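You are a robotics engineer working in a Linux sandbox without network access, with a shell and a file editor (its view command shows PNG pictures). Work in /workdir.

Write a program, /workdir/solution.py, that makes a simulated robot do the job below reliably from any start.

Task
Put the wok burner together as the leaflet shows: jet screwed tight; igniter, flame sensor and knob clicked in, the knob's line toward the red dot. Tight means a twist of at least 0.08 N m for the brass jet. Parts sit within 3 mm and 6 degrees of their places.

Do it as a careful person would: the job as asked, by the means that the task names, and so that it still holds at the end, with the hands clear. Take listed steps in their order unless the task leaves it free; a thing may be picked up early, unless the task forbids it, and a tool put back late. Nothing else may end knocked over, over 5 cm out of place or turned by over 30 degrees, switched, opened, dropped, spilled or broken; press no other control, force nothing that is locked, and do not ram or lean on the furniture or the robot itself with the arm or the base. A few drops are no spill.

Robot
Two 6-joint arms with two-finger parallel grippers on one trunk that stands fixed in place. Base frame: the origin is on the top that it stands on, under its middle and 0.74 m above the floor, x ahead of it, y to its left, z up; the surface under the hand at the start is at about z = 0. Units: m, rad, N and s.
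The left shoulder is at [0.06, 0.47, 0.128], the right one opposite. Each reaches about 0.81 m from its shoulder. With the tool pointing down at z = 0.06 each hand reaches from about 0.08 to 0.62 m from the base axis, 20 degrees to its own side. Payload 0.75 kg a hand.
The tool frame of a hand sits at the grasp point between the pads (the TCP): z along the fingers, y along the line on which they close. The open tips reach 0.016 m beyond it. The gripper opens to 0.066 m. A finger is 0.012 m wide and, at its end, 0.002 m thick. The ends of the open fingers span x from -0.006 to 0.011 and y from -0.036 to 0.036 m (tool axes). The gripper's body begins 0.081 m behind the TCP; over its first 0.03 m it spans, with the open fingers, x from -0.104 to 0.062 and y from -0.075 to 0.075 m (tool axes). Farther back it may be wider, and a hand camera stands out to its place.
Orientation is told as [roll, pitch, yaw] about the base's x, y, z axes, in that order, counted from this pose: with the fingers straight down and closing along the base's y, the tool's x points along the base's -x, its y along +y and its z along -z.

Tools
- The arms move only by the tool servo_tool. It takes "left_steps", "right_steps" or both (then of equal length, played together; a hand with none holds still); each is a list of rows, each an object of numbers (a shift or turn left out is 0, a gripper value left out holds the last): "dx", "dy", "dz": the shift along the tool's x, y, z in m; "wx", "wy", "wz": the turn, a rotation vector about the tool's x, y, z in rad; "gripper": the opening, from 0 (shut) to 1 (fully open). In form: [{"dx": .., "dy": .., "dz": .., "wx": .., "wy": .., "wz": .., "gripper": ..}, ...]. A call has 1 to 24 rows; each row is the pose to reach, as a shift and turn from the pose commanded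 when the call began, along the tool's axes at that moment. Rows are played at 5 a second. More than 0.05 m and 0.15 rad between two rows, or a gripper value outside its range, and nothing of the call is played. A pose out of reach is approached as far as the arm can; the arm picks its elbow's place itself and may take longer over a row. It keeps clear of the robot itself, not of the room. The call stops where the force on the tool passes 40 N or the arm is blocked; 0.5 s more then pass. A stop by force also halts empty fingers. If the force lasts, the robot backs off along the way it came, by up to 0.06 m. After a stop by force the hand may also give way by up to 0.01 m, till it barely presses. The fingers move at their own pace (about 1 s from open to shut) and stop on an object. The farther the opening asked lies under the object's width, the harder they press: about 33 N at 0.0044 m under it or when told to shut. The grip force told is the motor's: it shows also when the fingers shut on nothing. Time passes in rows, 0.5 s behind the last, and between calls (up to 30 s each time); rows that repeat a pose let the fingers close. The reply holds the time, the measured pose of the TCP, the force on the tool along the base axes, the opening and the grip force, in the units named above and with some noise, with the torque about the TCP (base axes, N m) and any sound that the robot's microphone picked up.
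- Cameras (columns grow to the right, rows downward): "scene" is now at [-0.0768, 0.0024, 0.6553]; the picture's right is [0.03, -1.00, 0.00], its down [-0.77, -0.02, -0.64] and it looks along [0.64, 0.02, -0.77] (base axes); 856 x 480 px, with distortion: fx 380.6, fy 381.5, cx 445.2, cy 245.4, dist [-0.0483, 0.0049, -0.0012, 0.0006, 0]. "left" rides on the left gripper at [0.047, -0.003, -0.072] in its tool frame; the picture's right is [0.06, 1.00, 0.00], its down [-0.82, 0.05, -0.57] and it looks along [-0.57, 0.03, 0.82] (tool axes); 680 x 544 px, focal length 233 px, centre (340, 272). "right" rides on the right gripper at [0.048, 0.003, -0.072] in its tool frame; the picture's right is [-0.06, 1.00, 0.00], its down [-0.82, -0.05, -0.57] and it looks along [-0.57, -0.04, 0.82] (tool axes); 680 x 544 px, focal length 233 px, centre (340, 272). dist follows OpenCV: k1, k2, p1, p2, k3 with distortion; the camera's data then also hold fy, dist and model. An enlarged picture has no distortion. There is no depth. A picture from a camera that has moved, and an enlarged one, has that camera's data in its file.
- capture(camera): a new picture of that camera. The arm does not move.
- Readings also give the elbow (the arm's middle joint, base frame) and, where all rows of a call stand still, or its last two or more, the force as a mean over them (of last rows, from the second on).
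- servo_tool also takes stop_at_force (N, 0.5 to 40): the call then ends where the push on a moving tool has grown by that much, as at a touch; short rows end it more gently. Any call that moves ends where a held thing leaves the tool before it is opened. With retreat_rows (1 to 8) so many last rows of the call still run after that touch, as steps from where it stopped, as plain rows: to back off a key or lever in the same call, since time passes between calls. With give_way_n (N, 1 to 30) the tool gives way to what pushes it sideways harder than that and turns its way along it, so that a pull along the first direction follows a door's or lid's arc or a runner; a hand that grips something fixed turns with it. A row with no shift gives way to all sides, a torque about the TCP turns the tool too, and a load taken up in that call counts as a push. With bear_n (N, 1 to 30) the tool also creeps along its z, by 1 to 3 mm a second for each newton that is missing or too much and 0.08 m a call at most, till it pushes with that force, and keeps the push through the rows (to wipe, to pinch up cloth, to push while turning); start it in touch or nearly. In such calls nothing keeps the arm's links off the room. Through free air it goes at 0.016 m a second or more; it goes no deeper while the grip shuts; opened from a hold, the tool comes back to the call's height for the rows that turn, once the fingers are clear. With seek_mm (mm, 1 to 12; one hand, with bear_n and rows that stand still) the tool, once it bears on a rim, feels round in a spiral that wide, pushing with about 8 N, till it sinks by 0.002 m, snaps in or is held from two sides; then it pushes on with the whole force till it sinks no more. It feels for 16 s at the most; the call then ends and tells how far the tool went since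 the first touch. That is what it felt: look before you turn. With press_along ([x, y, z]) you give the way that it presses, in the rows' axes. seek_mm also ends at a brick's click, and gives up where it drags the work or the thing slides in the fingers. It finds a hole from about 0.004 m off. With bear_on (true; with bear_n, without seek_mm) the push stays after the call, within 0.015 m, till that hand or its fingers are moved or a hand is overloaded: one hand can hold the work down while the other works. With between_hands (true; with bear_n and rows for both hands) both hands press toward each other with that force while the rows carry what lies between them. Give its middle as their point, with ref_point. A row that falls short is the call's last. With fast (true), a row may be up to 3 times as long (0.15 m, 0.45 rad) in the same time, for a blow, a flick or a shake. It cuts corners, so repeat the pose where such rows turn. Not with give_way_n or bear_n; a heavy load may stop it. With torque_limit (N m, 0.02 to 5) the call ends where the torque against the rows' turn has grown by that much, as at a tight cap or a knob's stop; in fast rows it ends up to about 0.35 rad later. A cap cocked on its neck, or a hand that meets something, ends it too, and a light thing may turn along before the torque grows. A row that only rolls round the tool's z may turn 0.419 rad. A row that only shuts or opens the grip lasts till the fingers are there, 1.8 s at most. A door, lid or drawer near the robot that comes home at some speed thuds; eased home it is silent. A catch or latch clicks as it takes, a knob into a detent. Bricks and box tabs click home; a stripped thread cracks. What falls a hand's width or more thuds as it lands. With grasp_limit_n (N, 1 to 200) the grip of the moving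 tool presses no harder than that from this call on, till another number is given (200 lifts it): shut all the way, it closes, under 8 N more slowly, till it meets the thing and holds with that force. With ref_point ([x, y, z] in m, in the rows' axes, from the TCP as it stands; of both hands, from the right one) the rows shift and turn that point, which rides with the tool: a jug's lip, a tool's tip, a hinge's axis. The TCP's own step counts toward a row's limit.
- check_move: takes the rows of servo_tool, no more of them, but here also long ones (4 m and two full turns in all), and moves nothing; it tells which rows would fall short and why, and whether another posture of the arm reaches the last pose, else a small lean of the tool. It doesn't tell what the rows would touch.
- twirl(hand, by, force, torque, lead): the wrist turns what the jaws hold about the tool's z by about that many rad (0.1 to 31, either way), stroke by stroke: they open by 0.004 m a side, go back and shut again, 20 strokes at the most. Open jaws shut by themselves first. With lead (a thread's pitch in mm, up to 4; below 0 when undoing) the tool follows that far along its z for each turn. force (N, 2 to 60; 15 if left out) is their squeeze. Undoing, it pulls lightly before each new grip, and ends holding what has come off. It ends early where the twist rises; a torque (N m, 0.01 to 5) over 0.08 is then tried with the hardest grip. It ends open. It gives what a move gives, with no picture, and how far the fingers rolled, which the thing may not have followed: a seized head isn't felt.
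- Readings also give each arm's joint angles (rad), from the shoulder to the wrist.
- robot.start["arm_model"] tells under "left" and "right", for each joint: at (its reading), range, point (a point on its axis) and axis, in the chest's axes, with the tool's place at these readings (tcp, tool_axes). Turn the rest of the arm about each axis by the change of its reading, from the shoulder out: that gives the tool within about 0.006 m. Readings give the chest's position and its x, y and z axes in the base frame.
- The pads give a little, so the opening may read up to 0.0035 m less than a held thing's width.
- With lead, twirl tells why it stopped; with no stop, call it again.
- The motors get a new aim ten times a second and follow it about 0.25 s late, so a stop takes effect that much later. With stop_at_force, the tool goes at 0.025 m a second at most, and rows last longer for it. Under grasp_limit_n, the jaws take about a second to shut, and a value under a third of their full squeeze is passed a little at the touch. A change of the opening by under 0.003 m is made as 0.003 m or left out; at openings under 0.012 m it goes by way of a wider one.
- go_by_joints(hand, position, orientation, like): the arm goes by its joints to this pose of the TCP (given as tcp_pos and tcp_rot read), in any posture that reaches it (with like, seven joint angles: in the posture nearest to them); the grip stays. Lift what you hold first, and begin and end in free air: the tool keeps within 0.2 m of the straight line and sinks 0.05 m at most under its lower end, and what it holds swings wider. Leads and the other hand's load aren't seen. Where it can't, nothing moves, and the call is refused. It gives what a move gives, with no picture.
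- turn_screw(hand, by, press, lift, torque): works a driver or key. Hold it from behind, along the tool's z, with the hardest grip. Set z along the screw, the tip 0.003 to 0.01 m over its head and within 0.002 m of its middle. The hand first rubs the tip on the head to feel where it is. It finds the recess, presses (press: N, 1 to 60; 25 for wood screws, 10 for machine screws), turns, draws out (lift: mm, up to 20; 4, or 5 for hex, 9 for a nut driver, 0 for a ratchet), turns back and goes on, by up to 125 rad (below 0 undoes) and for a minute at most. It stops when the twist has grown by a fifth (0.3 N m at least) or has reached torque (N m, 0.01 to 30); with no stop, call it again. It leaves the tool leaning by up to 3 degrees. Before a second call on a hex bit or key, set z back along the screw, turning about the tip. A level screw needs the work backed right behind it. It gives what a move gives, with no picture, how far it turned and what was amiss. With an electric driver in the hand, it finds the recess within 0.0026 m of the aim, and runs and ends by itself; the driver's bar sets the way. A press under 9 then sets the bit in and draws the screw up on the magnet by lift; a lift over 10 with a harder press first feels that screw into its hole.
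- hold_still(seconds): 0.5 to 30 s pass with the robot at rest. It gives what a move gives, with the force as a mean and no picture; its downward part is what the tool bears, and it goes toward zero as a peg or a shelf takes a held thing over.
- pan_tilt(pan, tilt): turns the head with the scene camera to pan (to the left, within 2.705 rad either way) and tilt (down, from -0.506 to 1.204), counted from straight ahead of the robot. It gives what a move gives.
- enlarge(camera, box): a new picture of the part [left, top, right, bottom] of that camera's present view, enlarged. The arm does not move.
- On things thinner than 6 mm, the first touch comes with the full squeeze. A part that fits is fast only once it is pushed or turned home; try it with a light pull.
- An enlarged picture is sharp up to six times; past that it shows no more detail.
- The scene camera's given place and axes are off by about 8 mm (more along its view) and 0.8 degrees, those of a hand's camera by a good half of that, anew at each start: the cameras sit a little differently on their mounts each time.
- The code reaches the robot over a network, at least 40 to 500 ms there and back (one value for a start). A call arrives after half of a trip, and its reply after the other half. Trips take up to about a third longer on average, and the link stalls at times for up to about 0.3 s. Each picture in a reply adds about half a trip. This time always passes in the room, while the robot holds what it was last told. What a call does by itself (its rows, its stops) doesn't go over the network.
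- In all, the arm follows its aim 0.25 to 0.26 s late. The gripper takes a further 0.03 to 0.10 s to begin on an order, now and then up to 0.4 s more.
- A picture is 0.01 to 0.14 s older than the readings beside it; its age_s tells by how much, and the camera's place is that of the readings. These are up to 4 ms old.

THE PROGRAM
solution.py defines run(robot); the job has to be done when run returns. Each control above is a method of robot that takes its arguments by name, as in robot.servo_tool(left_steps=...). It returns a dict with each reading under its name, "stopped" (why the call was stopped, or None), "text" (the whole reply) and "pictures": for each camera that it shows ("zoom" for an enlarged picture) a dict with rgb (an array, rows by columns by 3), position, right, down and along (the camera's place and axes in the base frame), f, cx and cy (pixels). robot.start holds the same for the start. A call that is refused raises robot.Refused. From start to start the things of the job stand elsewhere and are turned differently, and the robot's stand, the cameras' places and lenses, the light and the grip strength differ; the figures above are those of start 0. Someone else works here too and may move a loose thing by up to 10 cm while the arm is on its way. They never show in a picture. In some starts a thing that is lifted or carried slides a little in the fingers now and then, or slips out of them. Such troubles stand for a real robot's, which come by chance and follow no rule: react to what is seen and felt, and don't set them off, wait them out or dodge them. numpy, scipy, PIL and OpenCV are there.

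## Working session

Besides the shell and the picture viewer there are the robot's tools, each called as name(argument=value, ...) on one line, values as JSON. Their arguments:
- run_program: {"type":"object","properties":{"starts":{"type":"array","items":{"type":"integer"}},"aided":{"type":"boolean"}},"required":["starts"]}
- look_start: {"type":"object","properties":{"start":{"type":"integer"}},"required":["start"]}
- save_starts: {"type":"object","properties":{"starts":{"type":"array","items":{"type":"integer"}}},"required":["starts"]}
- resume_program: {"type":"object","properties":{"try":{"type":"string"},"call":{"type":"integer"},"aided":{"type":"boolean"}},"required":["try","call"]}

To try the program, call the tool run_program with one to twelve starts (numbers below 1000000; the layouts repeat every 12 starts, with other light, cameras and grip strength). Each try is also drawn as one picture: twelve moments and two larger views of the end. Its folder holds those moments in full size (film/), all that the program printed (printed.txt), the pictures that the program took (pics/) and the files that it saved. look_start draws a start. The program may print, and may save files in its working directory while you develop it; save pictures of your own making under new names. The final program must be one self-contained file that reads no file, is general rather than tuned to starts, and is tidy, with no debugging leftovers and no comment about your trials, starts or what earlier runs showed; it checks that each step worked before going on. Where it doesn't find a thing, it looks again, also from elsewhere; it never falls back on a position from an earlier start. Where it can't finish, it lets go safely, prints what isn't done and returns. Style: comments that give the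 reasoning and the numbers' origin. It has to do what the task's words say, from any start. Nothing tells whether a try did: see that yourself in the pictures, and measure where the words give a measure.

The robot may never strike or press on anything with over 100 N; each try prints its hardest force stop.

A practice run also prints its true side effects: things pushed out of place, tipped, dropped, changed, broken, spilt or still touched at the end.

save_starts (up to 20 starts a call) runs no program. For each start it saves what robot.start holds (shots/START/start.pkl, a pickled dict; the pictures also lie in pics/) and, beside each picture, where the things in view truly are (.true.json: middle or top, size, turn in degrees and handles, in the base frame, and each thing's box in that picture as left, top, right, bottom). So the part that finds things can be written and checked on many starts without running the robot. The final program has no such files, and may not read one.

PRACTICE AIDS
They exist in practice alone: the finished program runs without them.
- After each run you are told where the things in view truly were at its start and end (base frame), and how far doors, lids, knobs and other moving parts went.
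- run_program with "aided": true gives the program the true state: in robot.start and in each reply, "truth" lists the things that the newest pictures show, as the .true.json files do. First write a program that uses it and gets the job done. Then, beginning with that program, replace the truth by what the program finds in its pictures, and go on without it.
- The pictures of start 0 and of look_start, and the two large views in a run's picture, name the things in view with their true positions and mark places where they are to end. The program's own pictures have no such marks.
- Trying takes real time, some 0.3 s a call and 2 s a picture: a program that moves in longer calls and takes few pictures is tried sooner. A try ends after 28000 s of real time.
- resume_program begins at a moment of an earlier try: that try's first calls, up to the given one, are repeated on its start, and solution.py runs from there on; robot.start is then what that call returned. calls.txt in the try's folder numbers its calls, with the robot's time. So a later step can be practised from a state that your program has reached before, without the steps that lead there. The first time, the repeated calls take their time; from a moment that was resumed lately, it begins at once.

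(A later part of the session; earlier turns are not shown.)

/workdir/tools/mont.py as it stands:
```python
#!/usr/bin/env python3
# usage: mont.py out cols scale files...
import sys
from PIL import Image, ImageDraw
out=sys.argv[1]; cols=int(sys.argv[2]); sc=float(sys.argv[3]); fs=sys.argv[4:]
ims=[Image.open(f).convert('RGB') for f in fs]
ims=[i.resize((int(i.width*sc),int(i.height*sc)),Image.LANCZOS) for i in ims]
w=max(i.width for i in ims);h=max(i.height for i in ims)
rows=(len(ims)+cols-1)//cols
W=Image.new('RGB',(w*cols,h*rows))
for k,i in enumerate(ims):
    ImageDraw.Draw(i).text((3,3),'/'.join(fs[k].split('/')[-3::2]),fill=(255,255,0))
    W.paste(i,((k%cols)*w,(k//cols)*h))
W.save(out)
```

run_program(starts=[0])

```text
start 0: the program ran to its end; ended at 19 s after 11 calls; force stops 0; side effects: none; picture: runs/004_start0/film.png
truly, at the start (base frame, m): grey mixing tube middle [0.274, 0.262, 0.025], turned -40.0 degrees; grey burner head middle [0.428, 0.256, 0.024], turned -93.0 degrees; large brass flame ring middle [0.423, 0.433, 0.018], turned 141.0 degrees; black cover ring middle [0.249, 0.425, 0.018], turned 109.0 degrees; small brass crown middle [0.303, -0.154, 0.021], turned -93.0 degrees; black centre disc middle [0.299, -0.239, 0.019], turned -93.0 degrees; black pan support arm middle [0.433, -0.15, 0.051], turned -3.0 degrees; black pan support arm middle [0.431, -0.21, 0.051], turned -3.0 degrees; black pan support arm middle [0.428, -0.27, 0.051], turned -3.0 degrees; black pan support arm middle [0.425, -0.33, 0.051], turned -3.0 degrees; green bezel middle [0.3, -0.329, 0.022], turned -93.0 degrees; brass jet middle [0.201, -0.178, 0.02], turned -89.0 degrees; white igniter middle [0.247, -0.155, 0.018],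 turned -96.0 degrees; copper flame sensor middle [0.18, -0.39, 0.01], turned -96.0 degrees; black control knob middle [0.135, -0.27, 0.011], turned 133.0 degrees; steel burner base middle [0.347, 0.044, 0.044], turned -93.0 degrees
truly, at the end (base frame, m): grey mixing tube middle [0.274, 0.262, 0.025], turned -40.0 degrees; grey burner head middle [0.428, 0.256, 0.024], turned -93.0 degrees; large brass flame ring middle [0.423, 0.433, 0.018], turned 141.0 degrees; black cover ring middle [0.249, 0.425, 0.018], turned 109.0 degrees; small brass crown middle [0.303, -0.154, 0.021], turned -93.0 degrees; black centre disc middle [0.299, -0.239, 0.019], turned -93.0 degrees; black pan support arm middle [0.433, -0.15, 0.051], turned -3.0 degrees; black pan support arm middle [0.431, -0.21, 0.051], turned -3.0 degrees; black pan support arm middle [0.428, -0.27, 0.051], turned -3.0 degrees; black pan support arm middle [0.425, -0.33, 0.051], turned -3.0 degrees; green bezel middle [0.3, -0.329, 0.022], turned -93.0 degrees; brass jet middle [0.201, -0.178, 0.02], turned -89.0 degrees; white igniter middle [0.247, -0.155, 0.018], turned -96.0 degrees; copper flame sensor middle [0.18, -0.39, 0.01], turned -96.0 degrees; black control knob middle [0.135, -0.27, 0.011], turned 133.0 degrees; steel burner base middle [0.347, 0.044, 0.044], turned -93.0 degrees
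ght_ft_force: [5.7, 8.3, 3.8]
right_torque: [-0.12, 0.18, 0.01]
right_width: 0.066
right_gripper_force: 0.1
right_joint angles: [0.894, 0.23, 0.0, 1.356, -0.002, 1.573, 0.892]
right_elbow: [0.1391, -0.371, 0.4061]
right joints allow a turn about the tool's z of: [2.094, -3.84]
chest position: [-0.0001, 0.0001, 0.1279]
chest axes: [[1.0, 0.0, 0.0], [0.0, 1.0, 0.0], [0.0, 0.0, 1.0]]
head pan, tilt: [0.03, 0.881] dict_keys(['stopped', 'text', 't', 'left_tcp_pos', 'left_tcp_rot', 'left_ft_force', 'left_torque', 'left_width', 'left_gripper_force', 'left_joint angles', 'left_elbow', 'right_tcp_pos', 'right_tcp_rot', 'right_ft_force', 'right_torque', 'right_width', 'right_gripper_force', 'right_joint angles', 'right_elbow', "right joints allow a turn about the tool's z of", 'chest position', 'chest axes', 'head pan, tilt', 'pictures']) dict_keys([]) 0.7401623725891113
6.4 [0.3243, -0.1423, 0.2471] dict_keys([]) 3.6262145042419434
17.0 [0.3243, -0.1423, 0.2472] dict_keys([]) 6.087305784225464
{'stopped': None, 'text': 'right hand would fall short: row 2 (row 2: the arm is stretched; short by 0.373 m and 0.0 rad; no clear posture reaches the last pose from here)', 'right hand would fall short': 'row 2 (row 2: the arm is stretched; short by 0.373 m and 0.0 rad; no clear posture reaches the last pose from here)', 'pictures': {}} 0.36783909797668457
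right 0.4213118553161621
right 3.40 times; it has an f, cx and cy of its own (544, 680, 3) 0.4183032512664795
left 0.42078542709350586
left 3.40 times; it has an f, cx and cy of its own (544, 680, 3) 0.42891502380371094
scene 0.6052472591400146
scene 2.93 times; it has an f, cx and cy of its own (479, 856, 3) 0.5250680446624756
t: 19.2
left_tcp_pos: [0.3241, 0.1435, 0.2439]
left_tcp_rot: [0.009, 0.007, 0.002]
left_ft_force: [-0.4, 0.8, -1.0]
left_torque: [-0.04, -0.1, 0.05]
left_width: 0.066
left_gripper_force: 0.0
left_joint angles: [0.89, 0.223, 0.0, 1.225, 0.0, 1.703, 0.892]
left_elbow: [0.1378, 0.3731, 0.4069]
right_tcp_pos: [0.3243, -0.1423, 0.2472]
right_tcp_rot: [-0.014, 0.009, 0.001]
right_ft_force: [-5.5, -6.7, -6.8]
right_torque: [0.21, -0.11, 0.0]
right_width: 0.066
right_gripper_force: 0.0
right_joint angles: [0.894, 0.232, 0.0, 1.204, -0.002, 1.723, 0.892]
right_elbow: [0.1399, -0.3709, 0.4059]
chest position: [-0.0001, 0.0001, 0.1279]
chest axes: [[1.0, 0.0, 0.0], [0.0, 1.0, 0.0], [0.0, 0.0, 1.0]]
head pan, tilt: [0.0, 1.0] dict_keys([]) 0.778350830078125
matmul 0.02863144874572754
2 /workdir/runs/004_start0
```

```bash
cd /workdir
cat > tools/devlog.py <<'EOF'
import pickle, time
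class Logged:
    """dev only: records every call"""
    def __init__(s,robot):
        s.r=robot; s.start=robot.start; s.Refused=robot.Refused; s.n=0
        s.f=open('log.pkl','wb'); s.rec('start',{},robot.start); s.last=robot.start; s.truth=robot.start.get('truth')
    def rec(s,name,kw,r):
        d={k:v for k,v in r.items() if k!='pictures'}
        d['pictures']={c:{a:b for a,b in p.items() if a!='rgb'} for c,p in r.get('pictures',{}).items()}
        pickle.dump((s.n,name,kw,d),s.f); s.f.flush()
    def __getattr__(s,name):
        def f(**kw):
            s.n+=1
            try: r=getattr(s.r,name)(**kw)
            except s.Refused as e:
                s.rec(name,kw,{'text':'REFUSED '+str(e),'stopped':'refused'}); raise
            s.rec(name,kw,r); s.last=r
            if r.get('truth'): s.truth=r['truth']
            return r
        return f
def load(d):
    out=[]
    with open(d+'/log.pkl','rb') as f:
        while True:
            try: out.append(pickle.load(f))
            except Exception: break
    return out
EOF
cat > solution.py <<'EOF'
import numpy as np, sys
sys.path.insert(0,'/workdir/tools')
from devlog import Logged
from scipy.spatial.transform import Rotation as Ro
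def run(robot):
    robot=Logged(robot)
    def go(h,p,yaw=0,pitch=0,roll=0):
        try:
            robot.go_by_joints(hand=h,position=list(map(float,p)),orientation=list(np.radians([roll,pitch,yaw])))
            return True
        except robot.Refused as e: print('refused',h,p,yaw,pitch,str(e)[:80]); return False
    def zoom(h,pic,P,size):
        d=np.array(P)-pic['position']; z=d@pic['along']; u=pic['cx']+pic['f']*(d@pic['right'])/z; v=pic['cy']+pic['f']*(d@pic['down'])/z
        s=max(pic['f']*size/z/2,45)
        H,W=pic['rgb'].shape[:2]
        try: robot.enlarge(camera=h,box=[int(max(0,u-s)),int(max(0,v-s)),int(min(W,u+s)),int(min(H,v+s))])
        except robot.Refused as e: print('refused',str(e)[:80])
    def look(h,P,size,yaw,pitch,dist,side=0.03):
        R=Ro.from_euler('xyz',[0,pitch,yaw],degrees=True).as_matrix()@np.diag([-1,1,-1])
        if go(h,np.array(P)-R[:,2]*dist-R[:,0]*side,yaw,pitch):
            pic=robot.capture(camera=h)['pictures'][h]; zoom(h,pic,P,size)
    go('left',[0.25,0.55,0.35])
    for p,y,pt in [([0.35,0.0,0.16],0,0),([0.35,0.0,0.13],60,0),([0.36,0.04,0.12],60,-20),([0.33,-0.02,0.12],60,-45),([0.3,-0.03,0.13],120,0),([0.28,0.03,0.13],-45,0),([0.26,0.03,0.11],0,0),([0.4,-0.05,0.13],90,-30),([0.42,0.08,0.13],45,-45)]:
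        if go('right',p,y,pt): robot.capture(camera='right')
    look('right',[0.365,0.043,0.055],0.07,70,-45,0.06)
    look('right',[0.36,-0.025,0.055],0.05,70,-45,0.06)
    look('right',[0.25,0.05,0.055],0.05,70,-45,0.06)
    look('right',[0.25,0.05,0.055],0.05,70,0,0.06)
    look('right',[0.29,-0.025,0.055],0.07,70,-20,0.06)
    go('right',[0.3,-0.2,0.2])
    for P,s in [([0.303,-0.154,0.021],0.07),([0.299,-0.239,0.019],0.07),([0.3,-0.329,0.022],0.07),([0.201,-0.178,0.02],0.04),([0.247,-0.155,0.018],0.06),([0.135,-0.27,0.011],0.06)]:
        look('right',P,s,45,-45,0.07)
    look('right',[0.18,-0.39,0.01],0.06,0,0,0.07)
    go('right',[0.35,-0.4,0.2])
    look('right',[0.425,-0.33,0.051],0.12,70,-45,0.11)
    go('right',[0.25,-0.55,0.35])
    for p,y,pt in [([0.35,0.08,0.16],0,0),([0.37,0.05,0.13],-60,0),([0.36,0.04,0.12],-60,-20),([0.33,0.1,0.12],-60,-45),([0.3,0.1,0.13],-120,0),([0.28,0.05,0.13],45,0),([0.26,0.05,0.11],0,0),([0.4,0.13,0.13],-90,-30),([0.42,0.0,0.13],-45,-45)]:
        if go('left',p,y,pt): robot.capture(camera='left')
    go('left',[0.3,0.25,0.2])
    for P,s in [([0.274,0.262,0.025],0.08),([0.428,0.256,0.024],0.15),([0.423,0.433,0.018],0.15),([0.249,0.425,0.018],0.15)]:
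        look('left',P,s,-20,-40,0.09)
        look('left',P,s,-20,0,0.09,0.04)
    for g in [1,0.6,0.3,0.0]:
        robot.servo_tool(left_steps=[dict(gripper=g)]*2); robot.capture(camera='left'); robot.enlarge(camera='left',box=[220,180,460,372])
EOF
```

```text
(no output)
```

run_program(starts=[0], aided=true)

```text
start 0: the program ran to its end; ended at 96 s after 114 calls; force stops 0; side effects: none; picture: runs/005_start0/film.png
truly, at the start (base frame, m): grey mixing tube middle [0.274, 0.262, 0.025], turned -40.0 degrees; grey burner head middle [0.428, 0.256, 0.024], turned -93.0 degrees; large brass flame ring middle [0.423, 0.433, 0.018], turned 141.0 degrees; black cover ring middle [0.249, 0.425, 0.018], turned 109.0 degrees; small brass crown middle [0.303, -0.154, 0.021], turned -93.0 degrees; black centre disc middle [0.299, -0.239, 0.019], turned -93.0 degrees; black pan support arm middle [0.433, -0.15, 0.051], turned -3.0 degrees; black pan support arm middle [0.431, -0.21, 0.051], turned -3.0 degrees; black pan support arm middle [0.428, -0.27, 0.051], turned -3.0 degrees; black pan support arm middle [0.425, -0.33, 0.051], turned -3.0 degrees; green bezel middle [0.3, -0.329, 0.022], turned -93.0 degrees; brass jet middle [0.201, -0.178, 0.02], turned -89.0 degrees; white igniter middle [0.247, -0.155, 0.018], turned -96.0 degrees; copper flame sensor middle [0.18, -0.39, 0.01], turned -96.0 degrees; black control knob middle [0.135, -0.27, 0.011], turned 133.0 degrees; steel burner base middle [0.347, 0.044, 0.044], turned -93.0 degrees
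truly, at the end (base frame, m): grey mixing tube middle [0.274, 0.262, 0.025], turned -40.0 degrees; grey burner head middle [0.428, 0.256, 0.024], turned -93.0 degrees; large brass flame ring middle [0.423, 0.433, 0.018], turned 141.0 degrees; black cover ring middle [0.249, 0.425, 0.018], turned 109.0 degrees; small brass crown middle [0.303, -0.154, 0.021], turned -93.0 degrees; black centre disc middle [0.299, -0.239, 0.019], turned -93.0 degrees; black pan support arm middle [0.433, -0.15, 0.051], turned -3.0 degrees; black pan support arm middle [0.431, -0.21, 0.051], turned -3.0 degrees; black pan support arm middle [0.428, -0.27, 0.051], turned -3.0 degrees; black pan support arm middle [0.425, -0.33, 0.051], turned -3.0 degrees; green bezel middle [0.3, -0.329, 0.022], turned -93.0 degrees; brass jet middle [0.201, -0.178, 0.02], turned -89.0 degrees; white igniter middle [0.248, -0.156, 0.018], turned -69.0 degrees; copper flame sensor middle [0.18, -0.39, 0.01], turned -96.0 degrees; black control knob middle [0.135, -0.27, 0.011], turned 133.0 degrees; steel burner base middle [0.347, 0.044, 0.044], turned -93.0 degrees
refused right [0.2602606  0.07819078 0.115     ] 70 0 it found no way there; nothing moved
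```

```bash
cd /workdir; P=runs/005_start0/pics; ls $P/*.png | xargs -n1 basename | tr '\n' ' '; tools/mont.py /tmp/a.png 3 0.8 $(ls $P/*_right.png | sed -n 2,7p); tools/mont.py /tmp/b.png 4 0.66 $(ls $P/*_zoom.png | head -12)
```

```text
000_left.png 000_right.png 000_scene.png 003_right.png 006_right.png 008_right.png 010_right.png 013_right.png 015_right.png 017_right.png 020_right.png 022_right.png 024_right.png 025_zoom.png 028_right.png 029_zoom.png 031_right.png 032_zoom.png 035_right.png 036_zoom.png 040_right.png 041_zoom.png 043_right.png 045_zoom.png 047_right.png 048_zoom.png 050_right.png 051_zoom.png 054_right.png 055_zoom.png 057_right.png 058_zoom.png 061_right.png 062_zoom.png 065_right.png 066_zoom.png 070_left.png 072_left.png 075_left.png 077_left.png 079_left.png 082_left.png 084_left.png 086_left.png 089_left.png 092_left.png 093_zoom.png 096_left.png 097_zoom.png 099_left.png 100_zoom.png 102_left.png 103_zoom.png 106_left.png 107_zoom.png 109_left.png 110_zoom.png 112_left.png 113_zoom.png 116_left.png 117_zoom.png 119_left.png 120_zoom.png 122_left.png 123_zoom.png 125_left.png 126_zoom.png 129_left.png 130_zoom.png 
```

View /tmp/a.png

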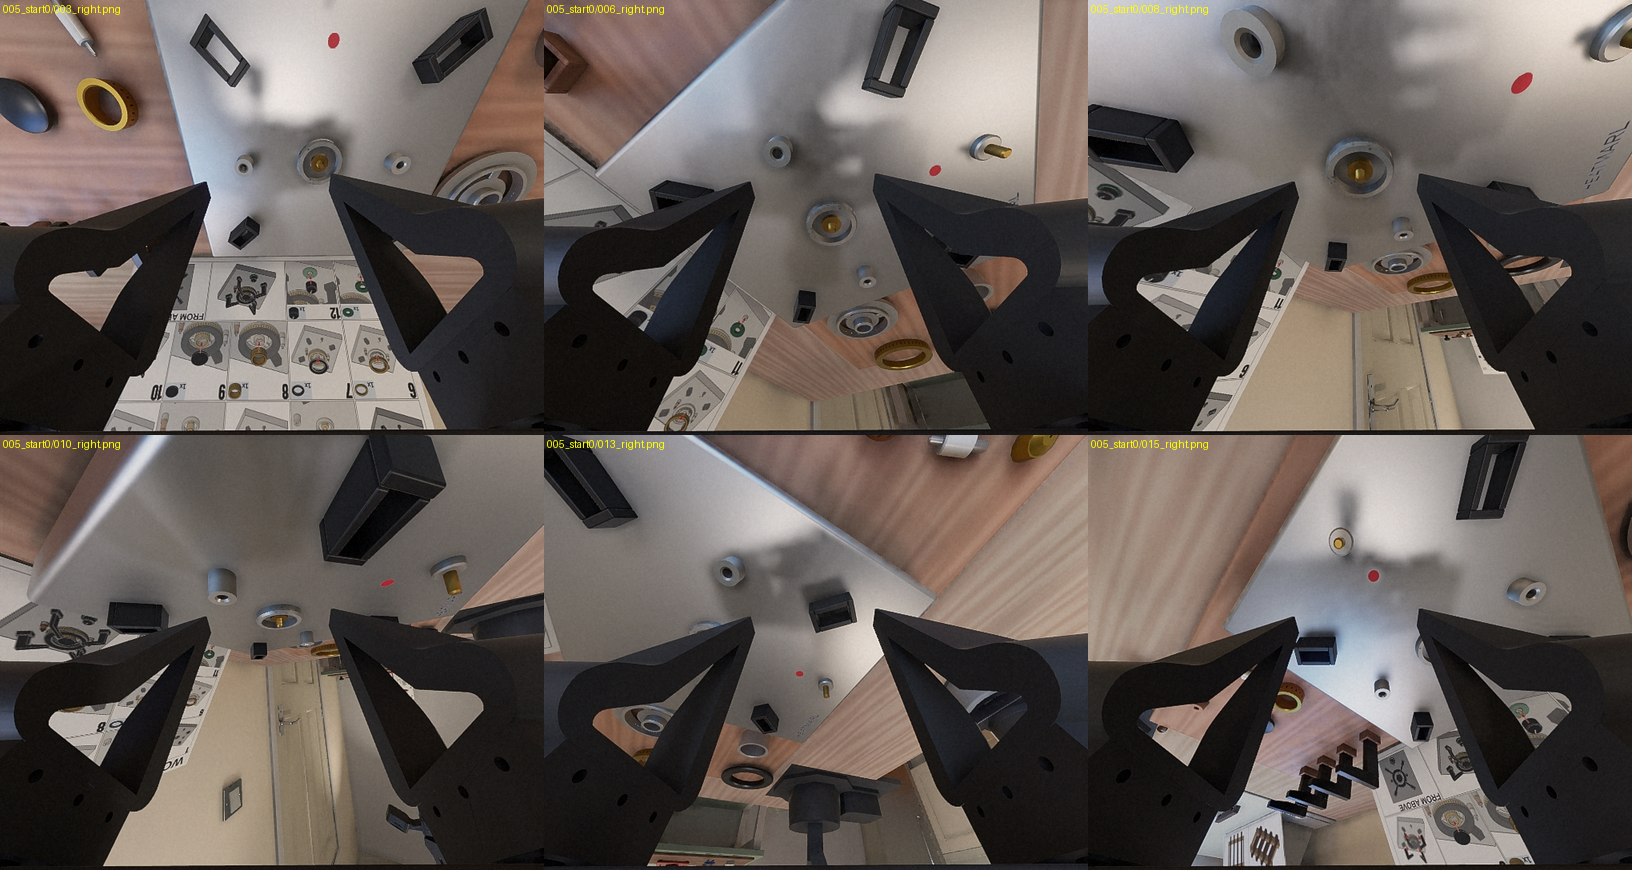

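View /tmp/b.png

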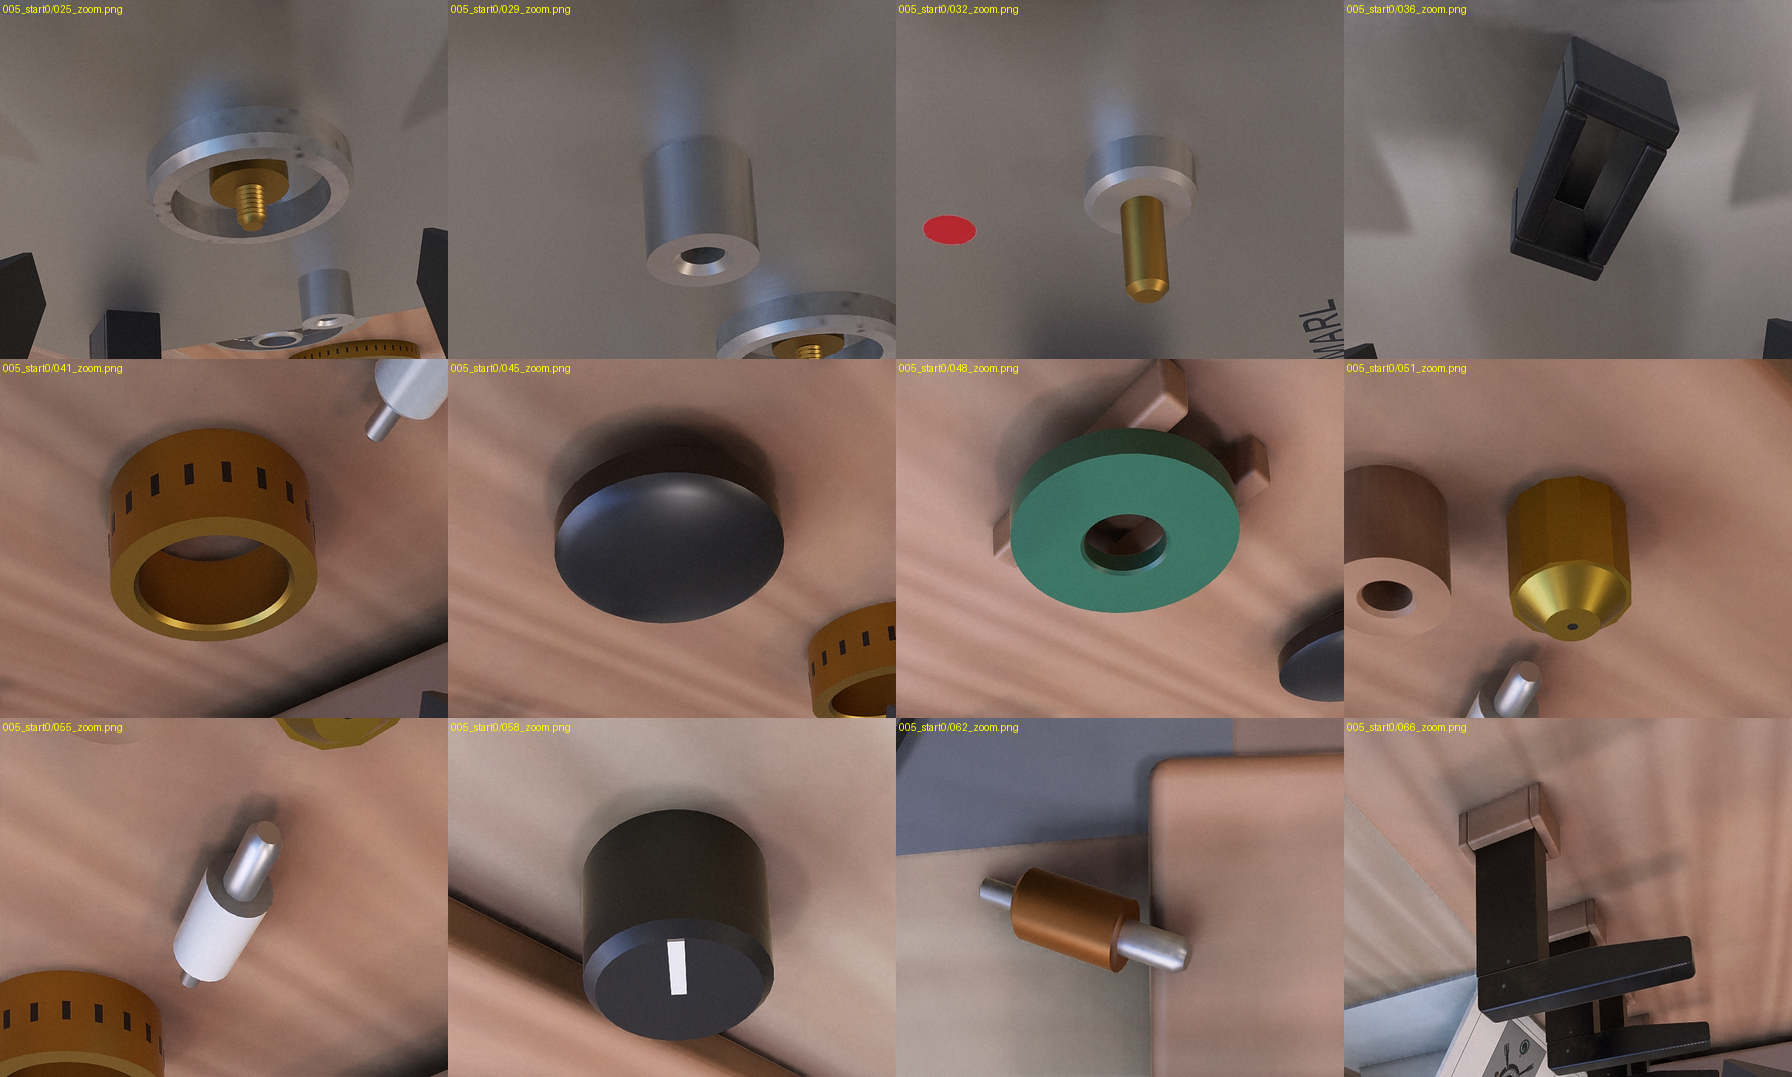

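```bash
cd /workdir && P=runs/005_start0/pics; tools/mont.py /tmp/b.png 4 0.66 $P/{093,100,103,107,110,113,117}_zoom.png $P/{120,123,126,130}_zoom.png $P/129_left.png
```

```text
(no output)
```

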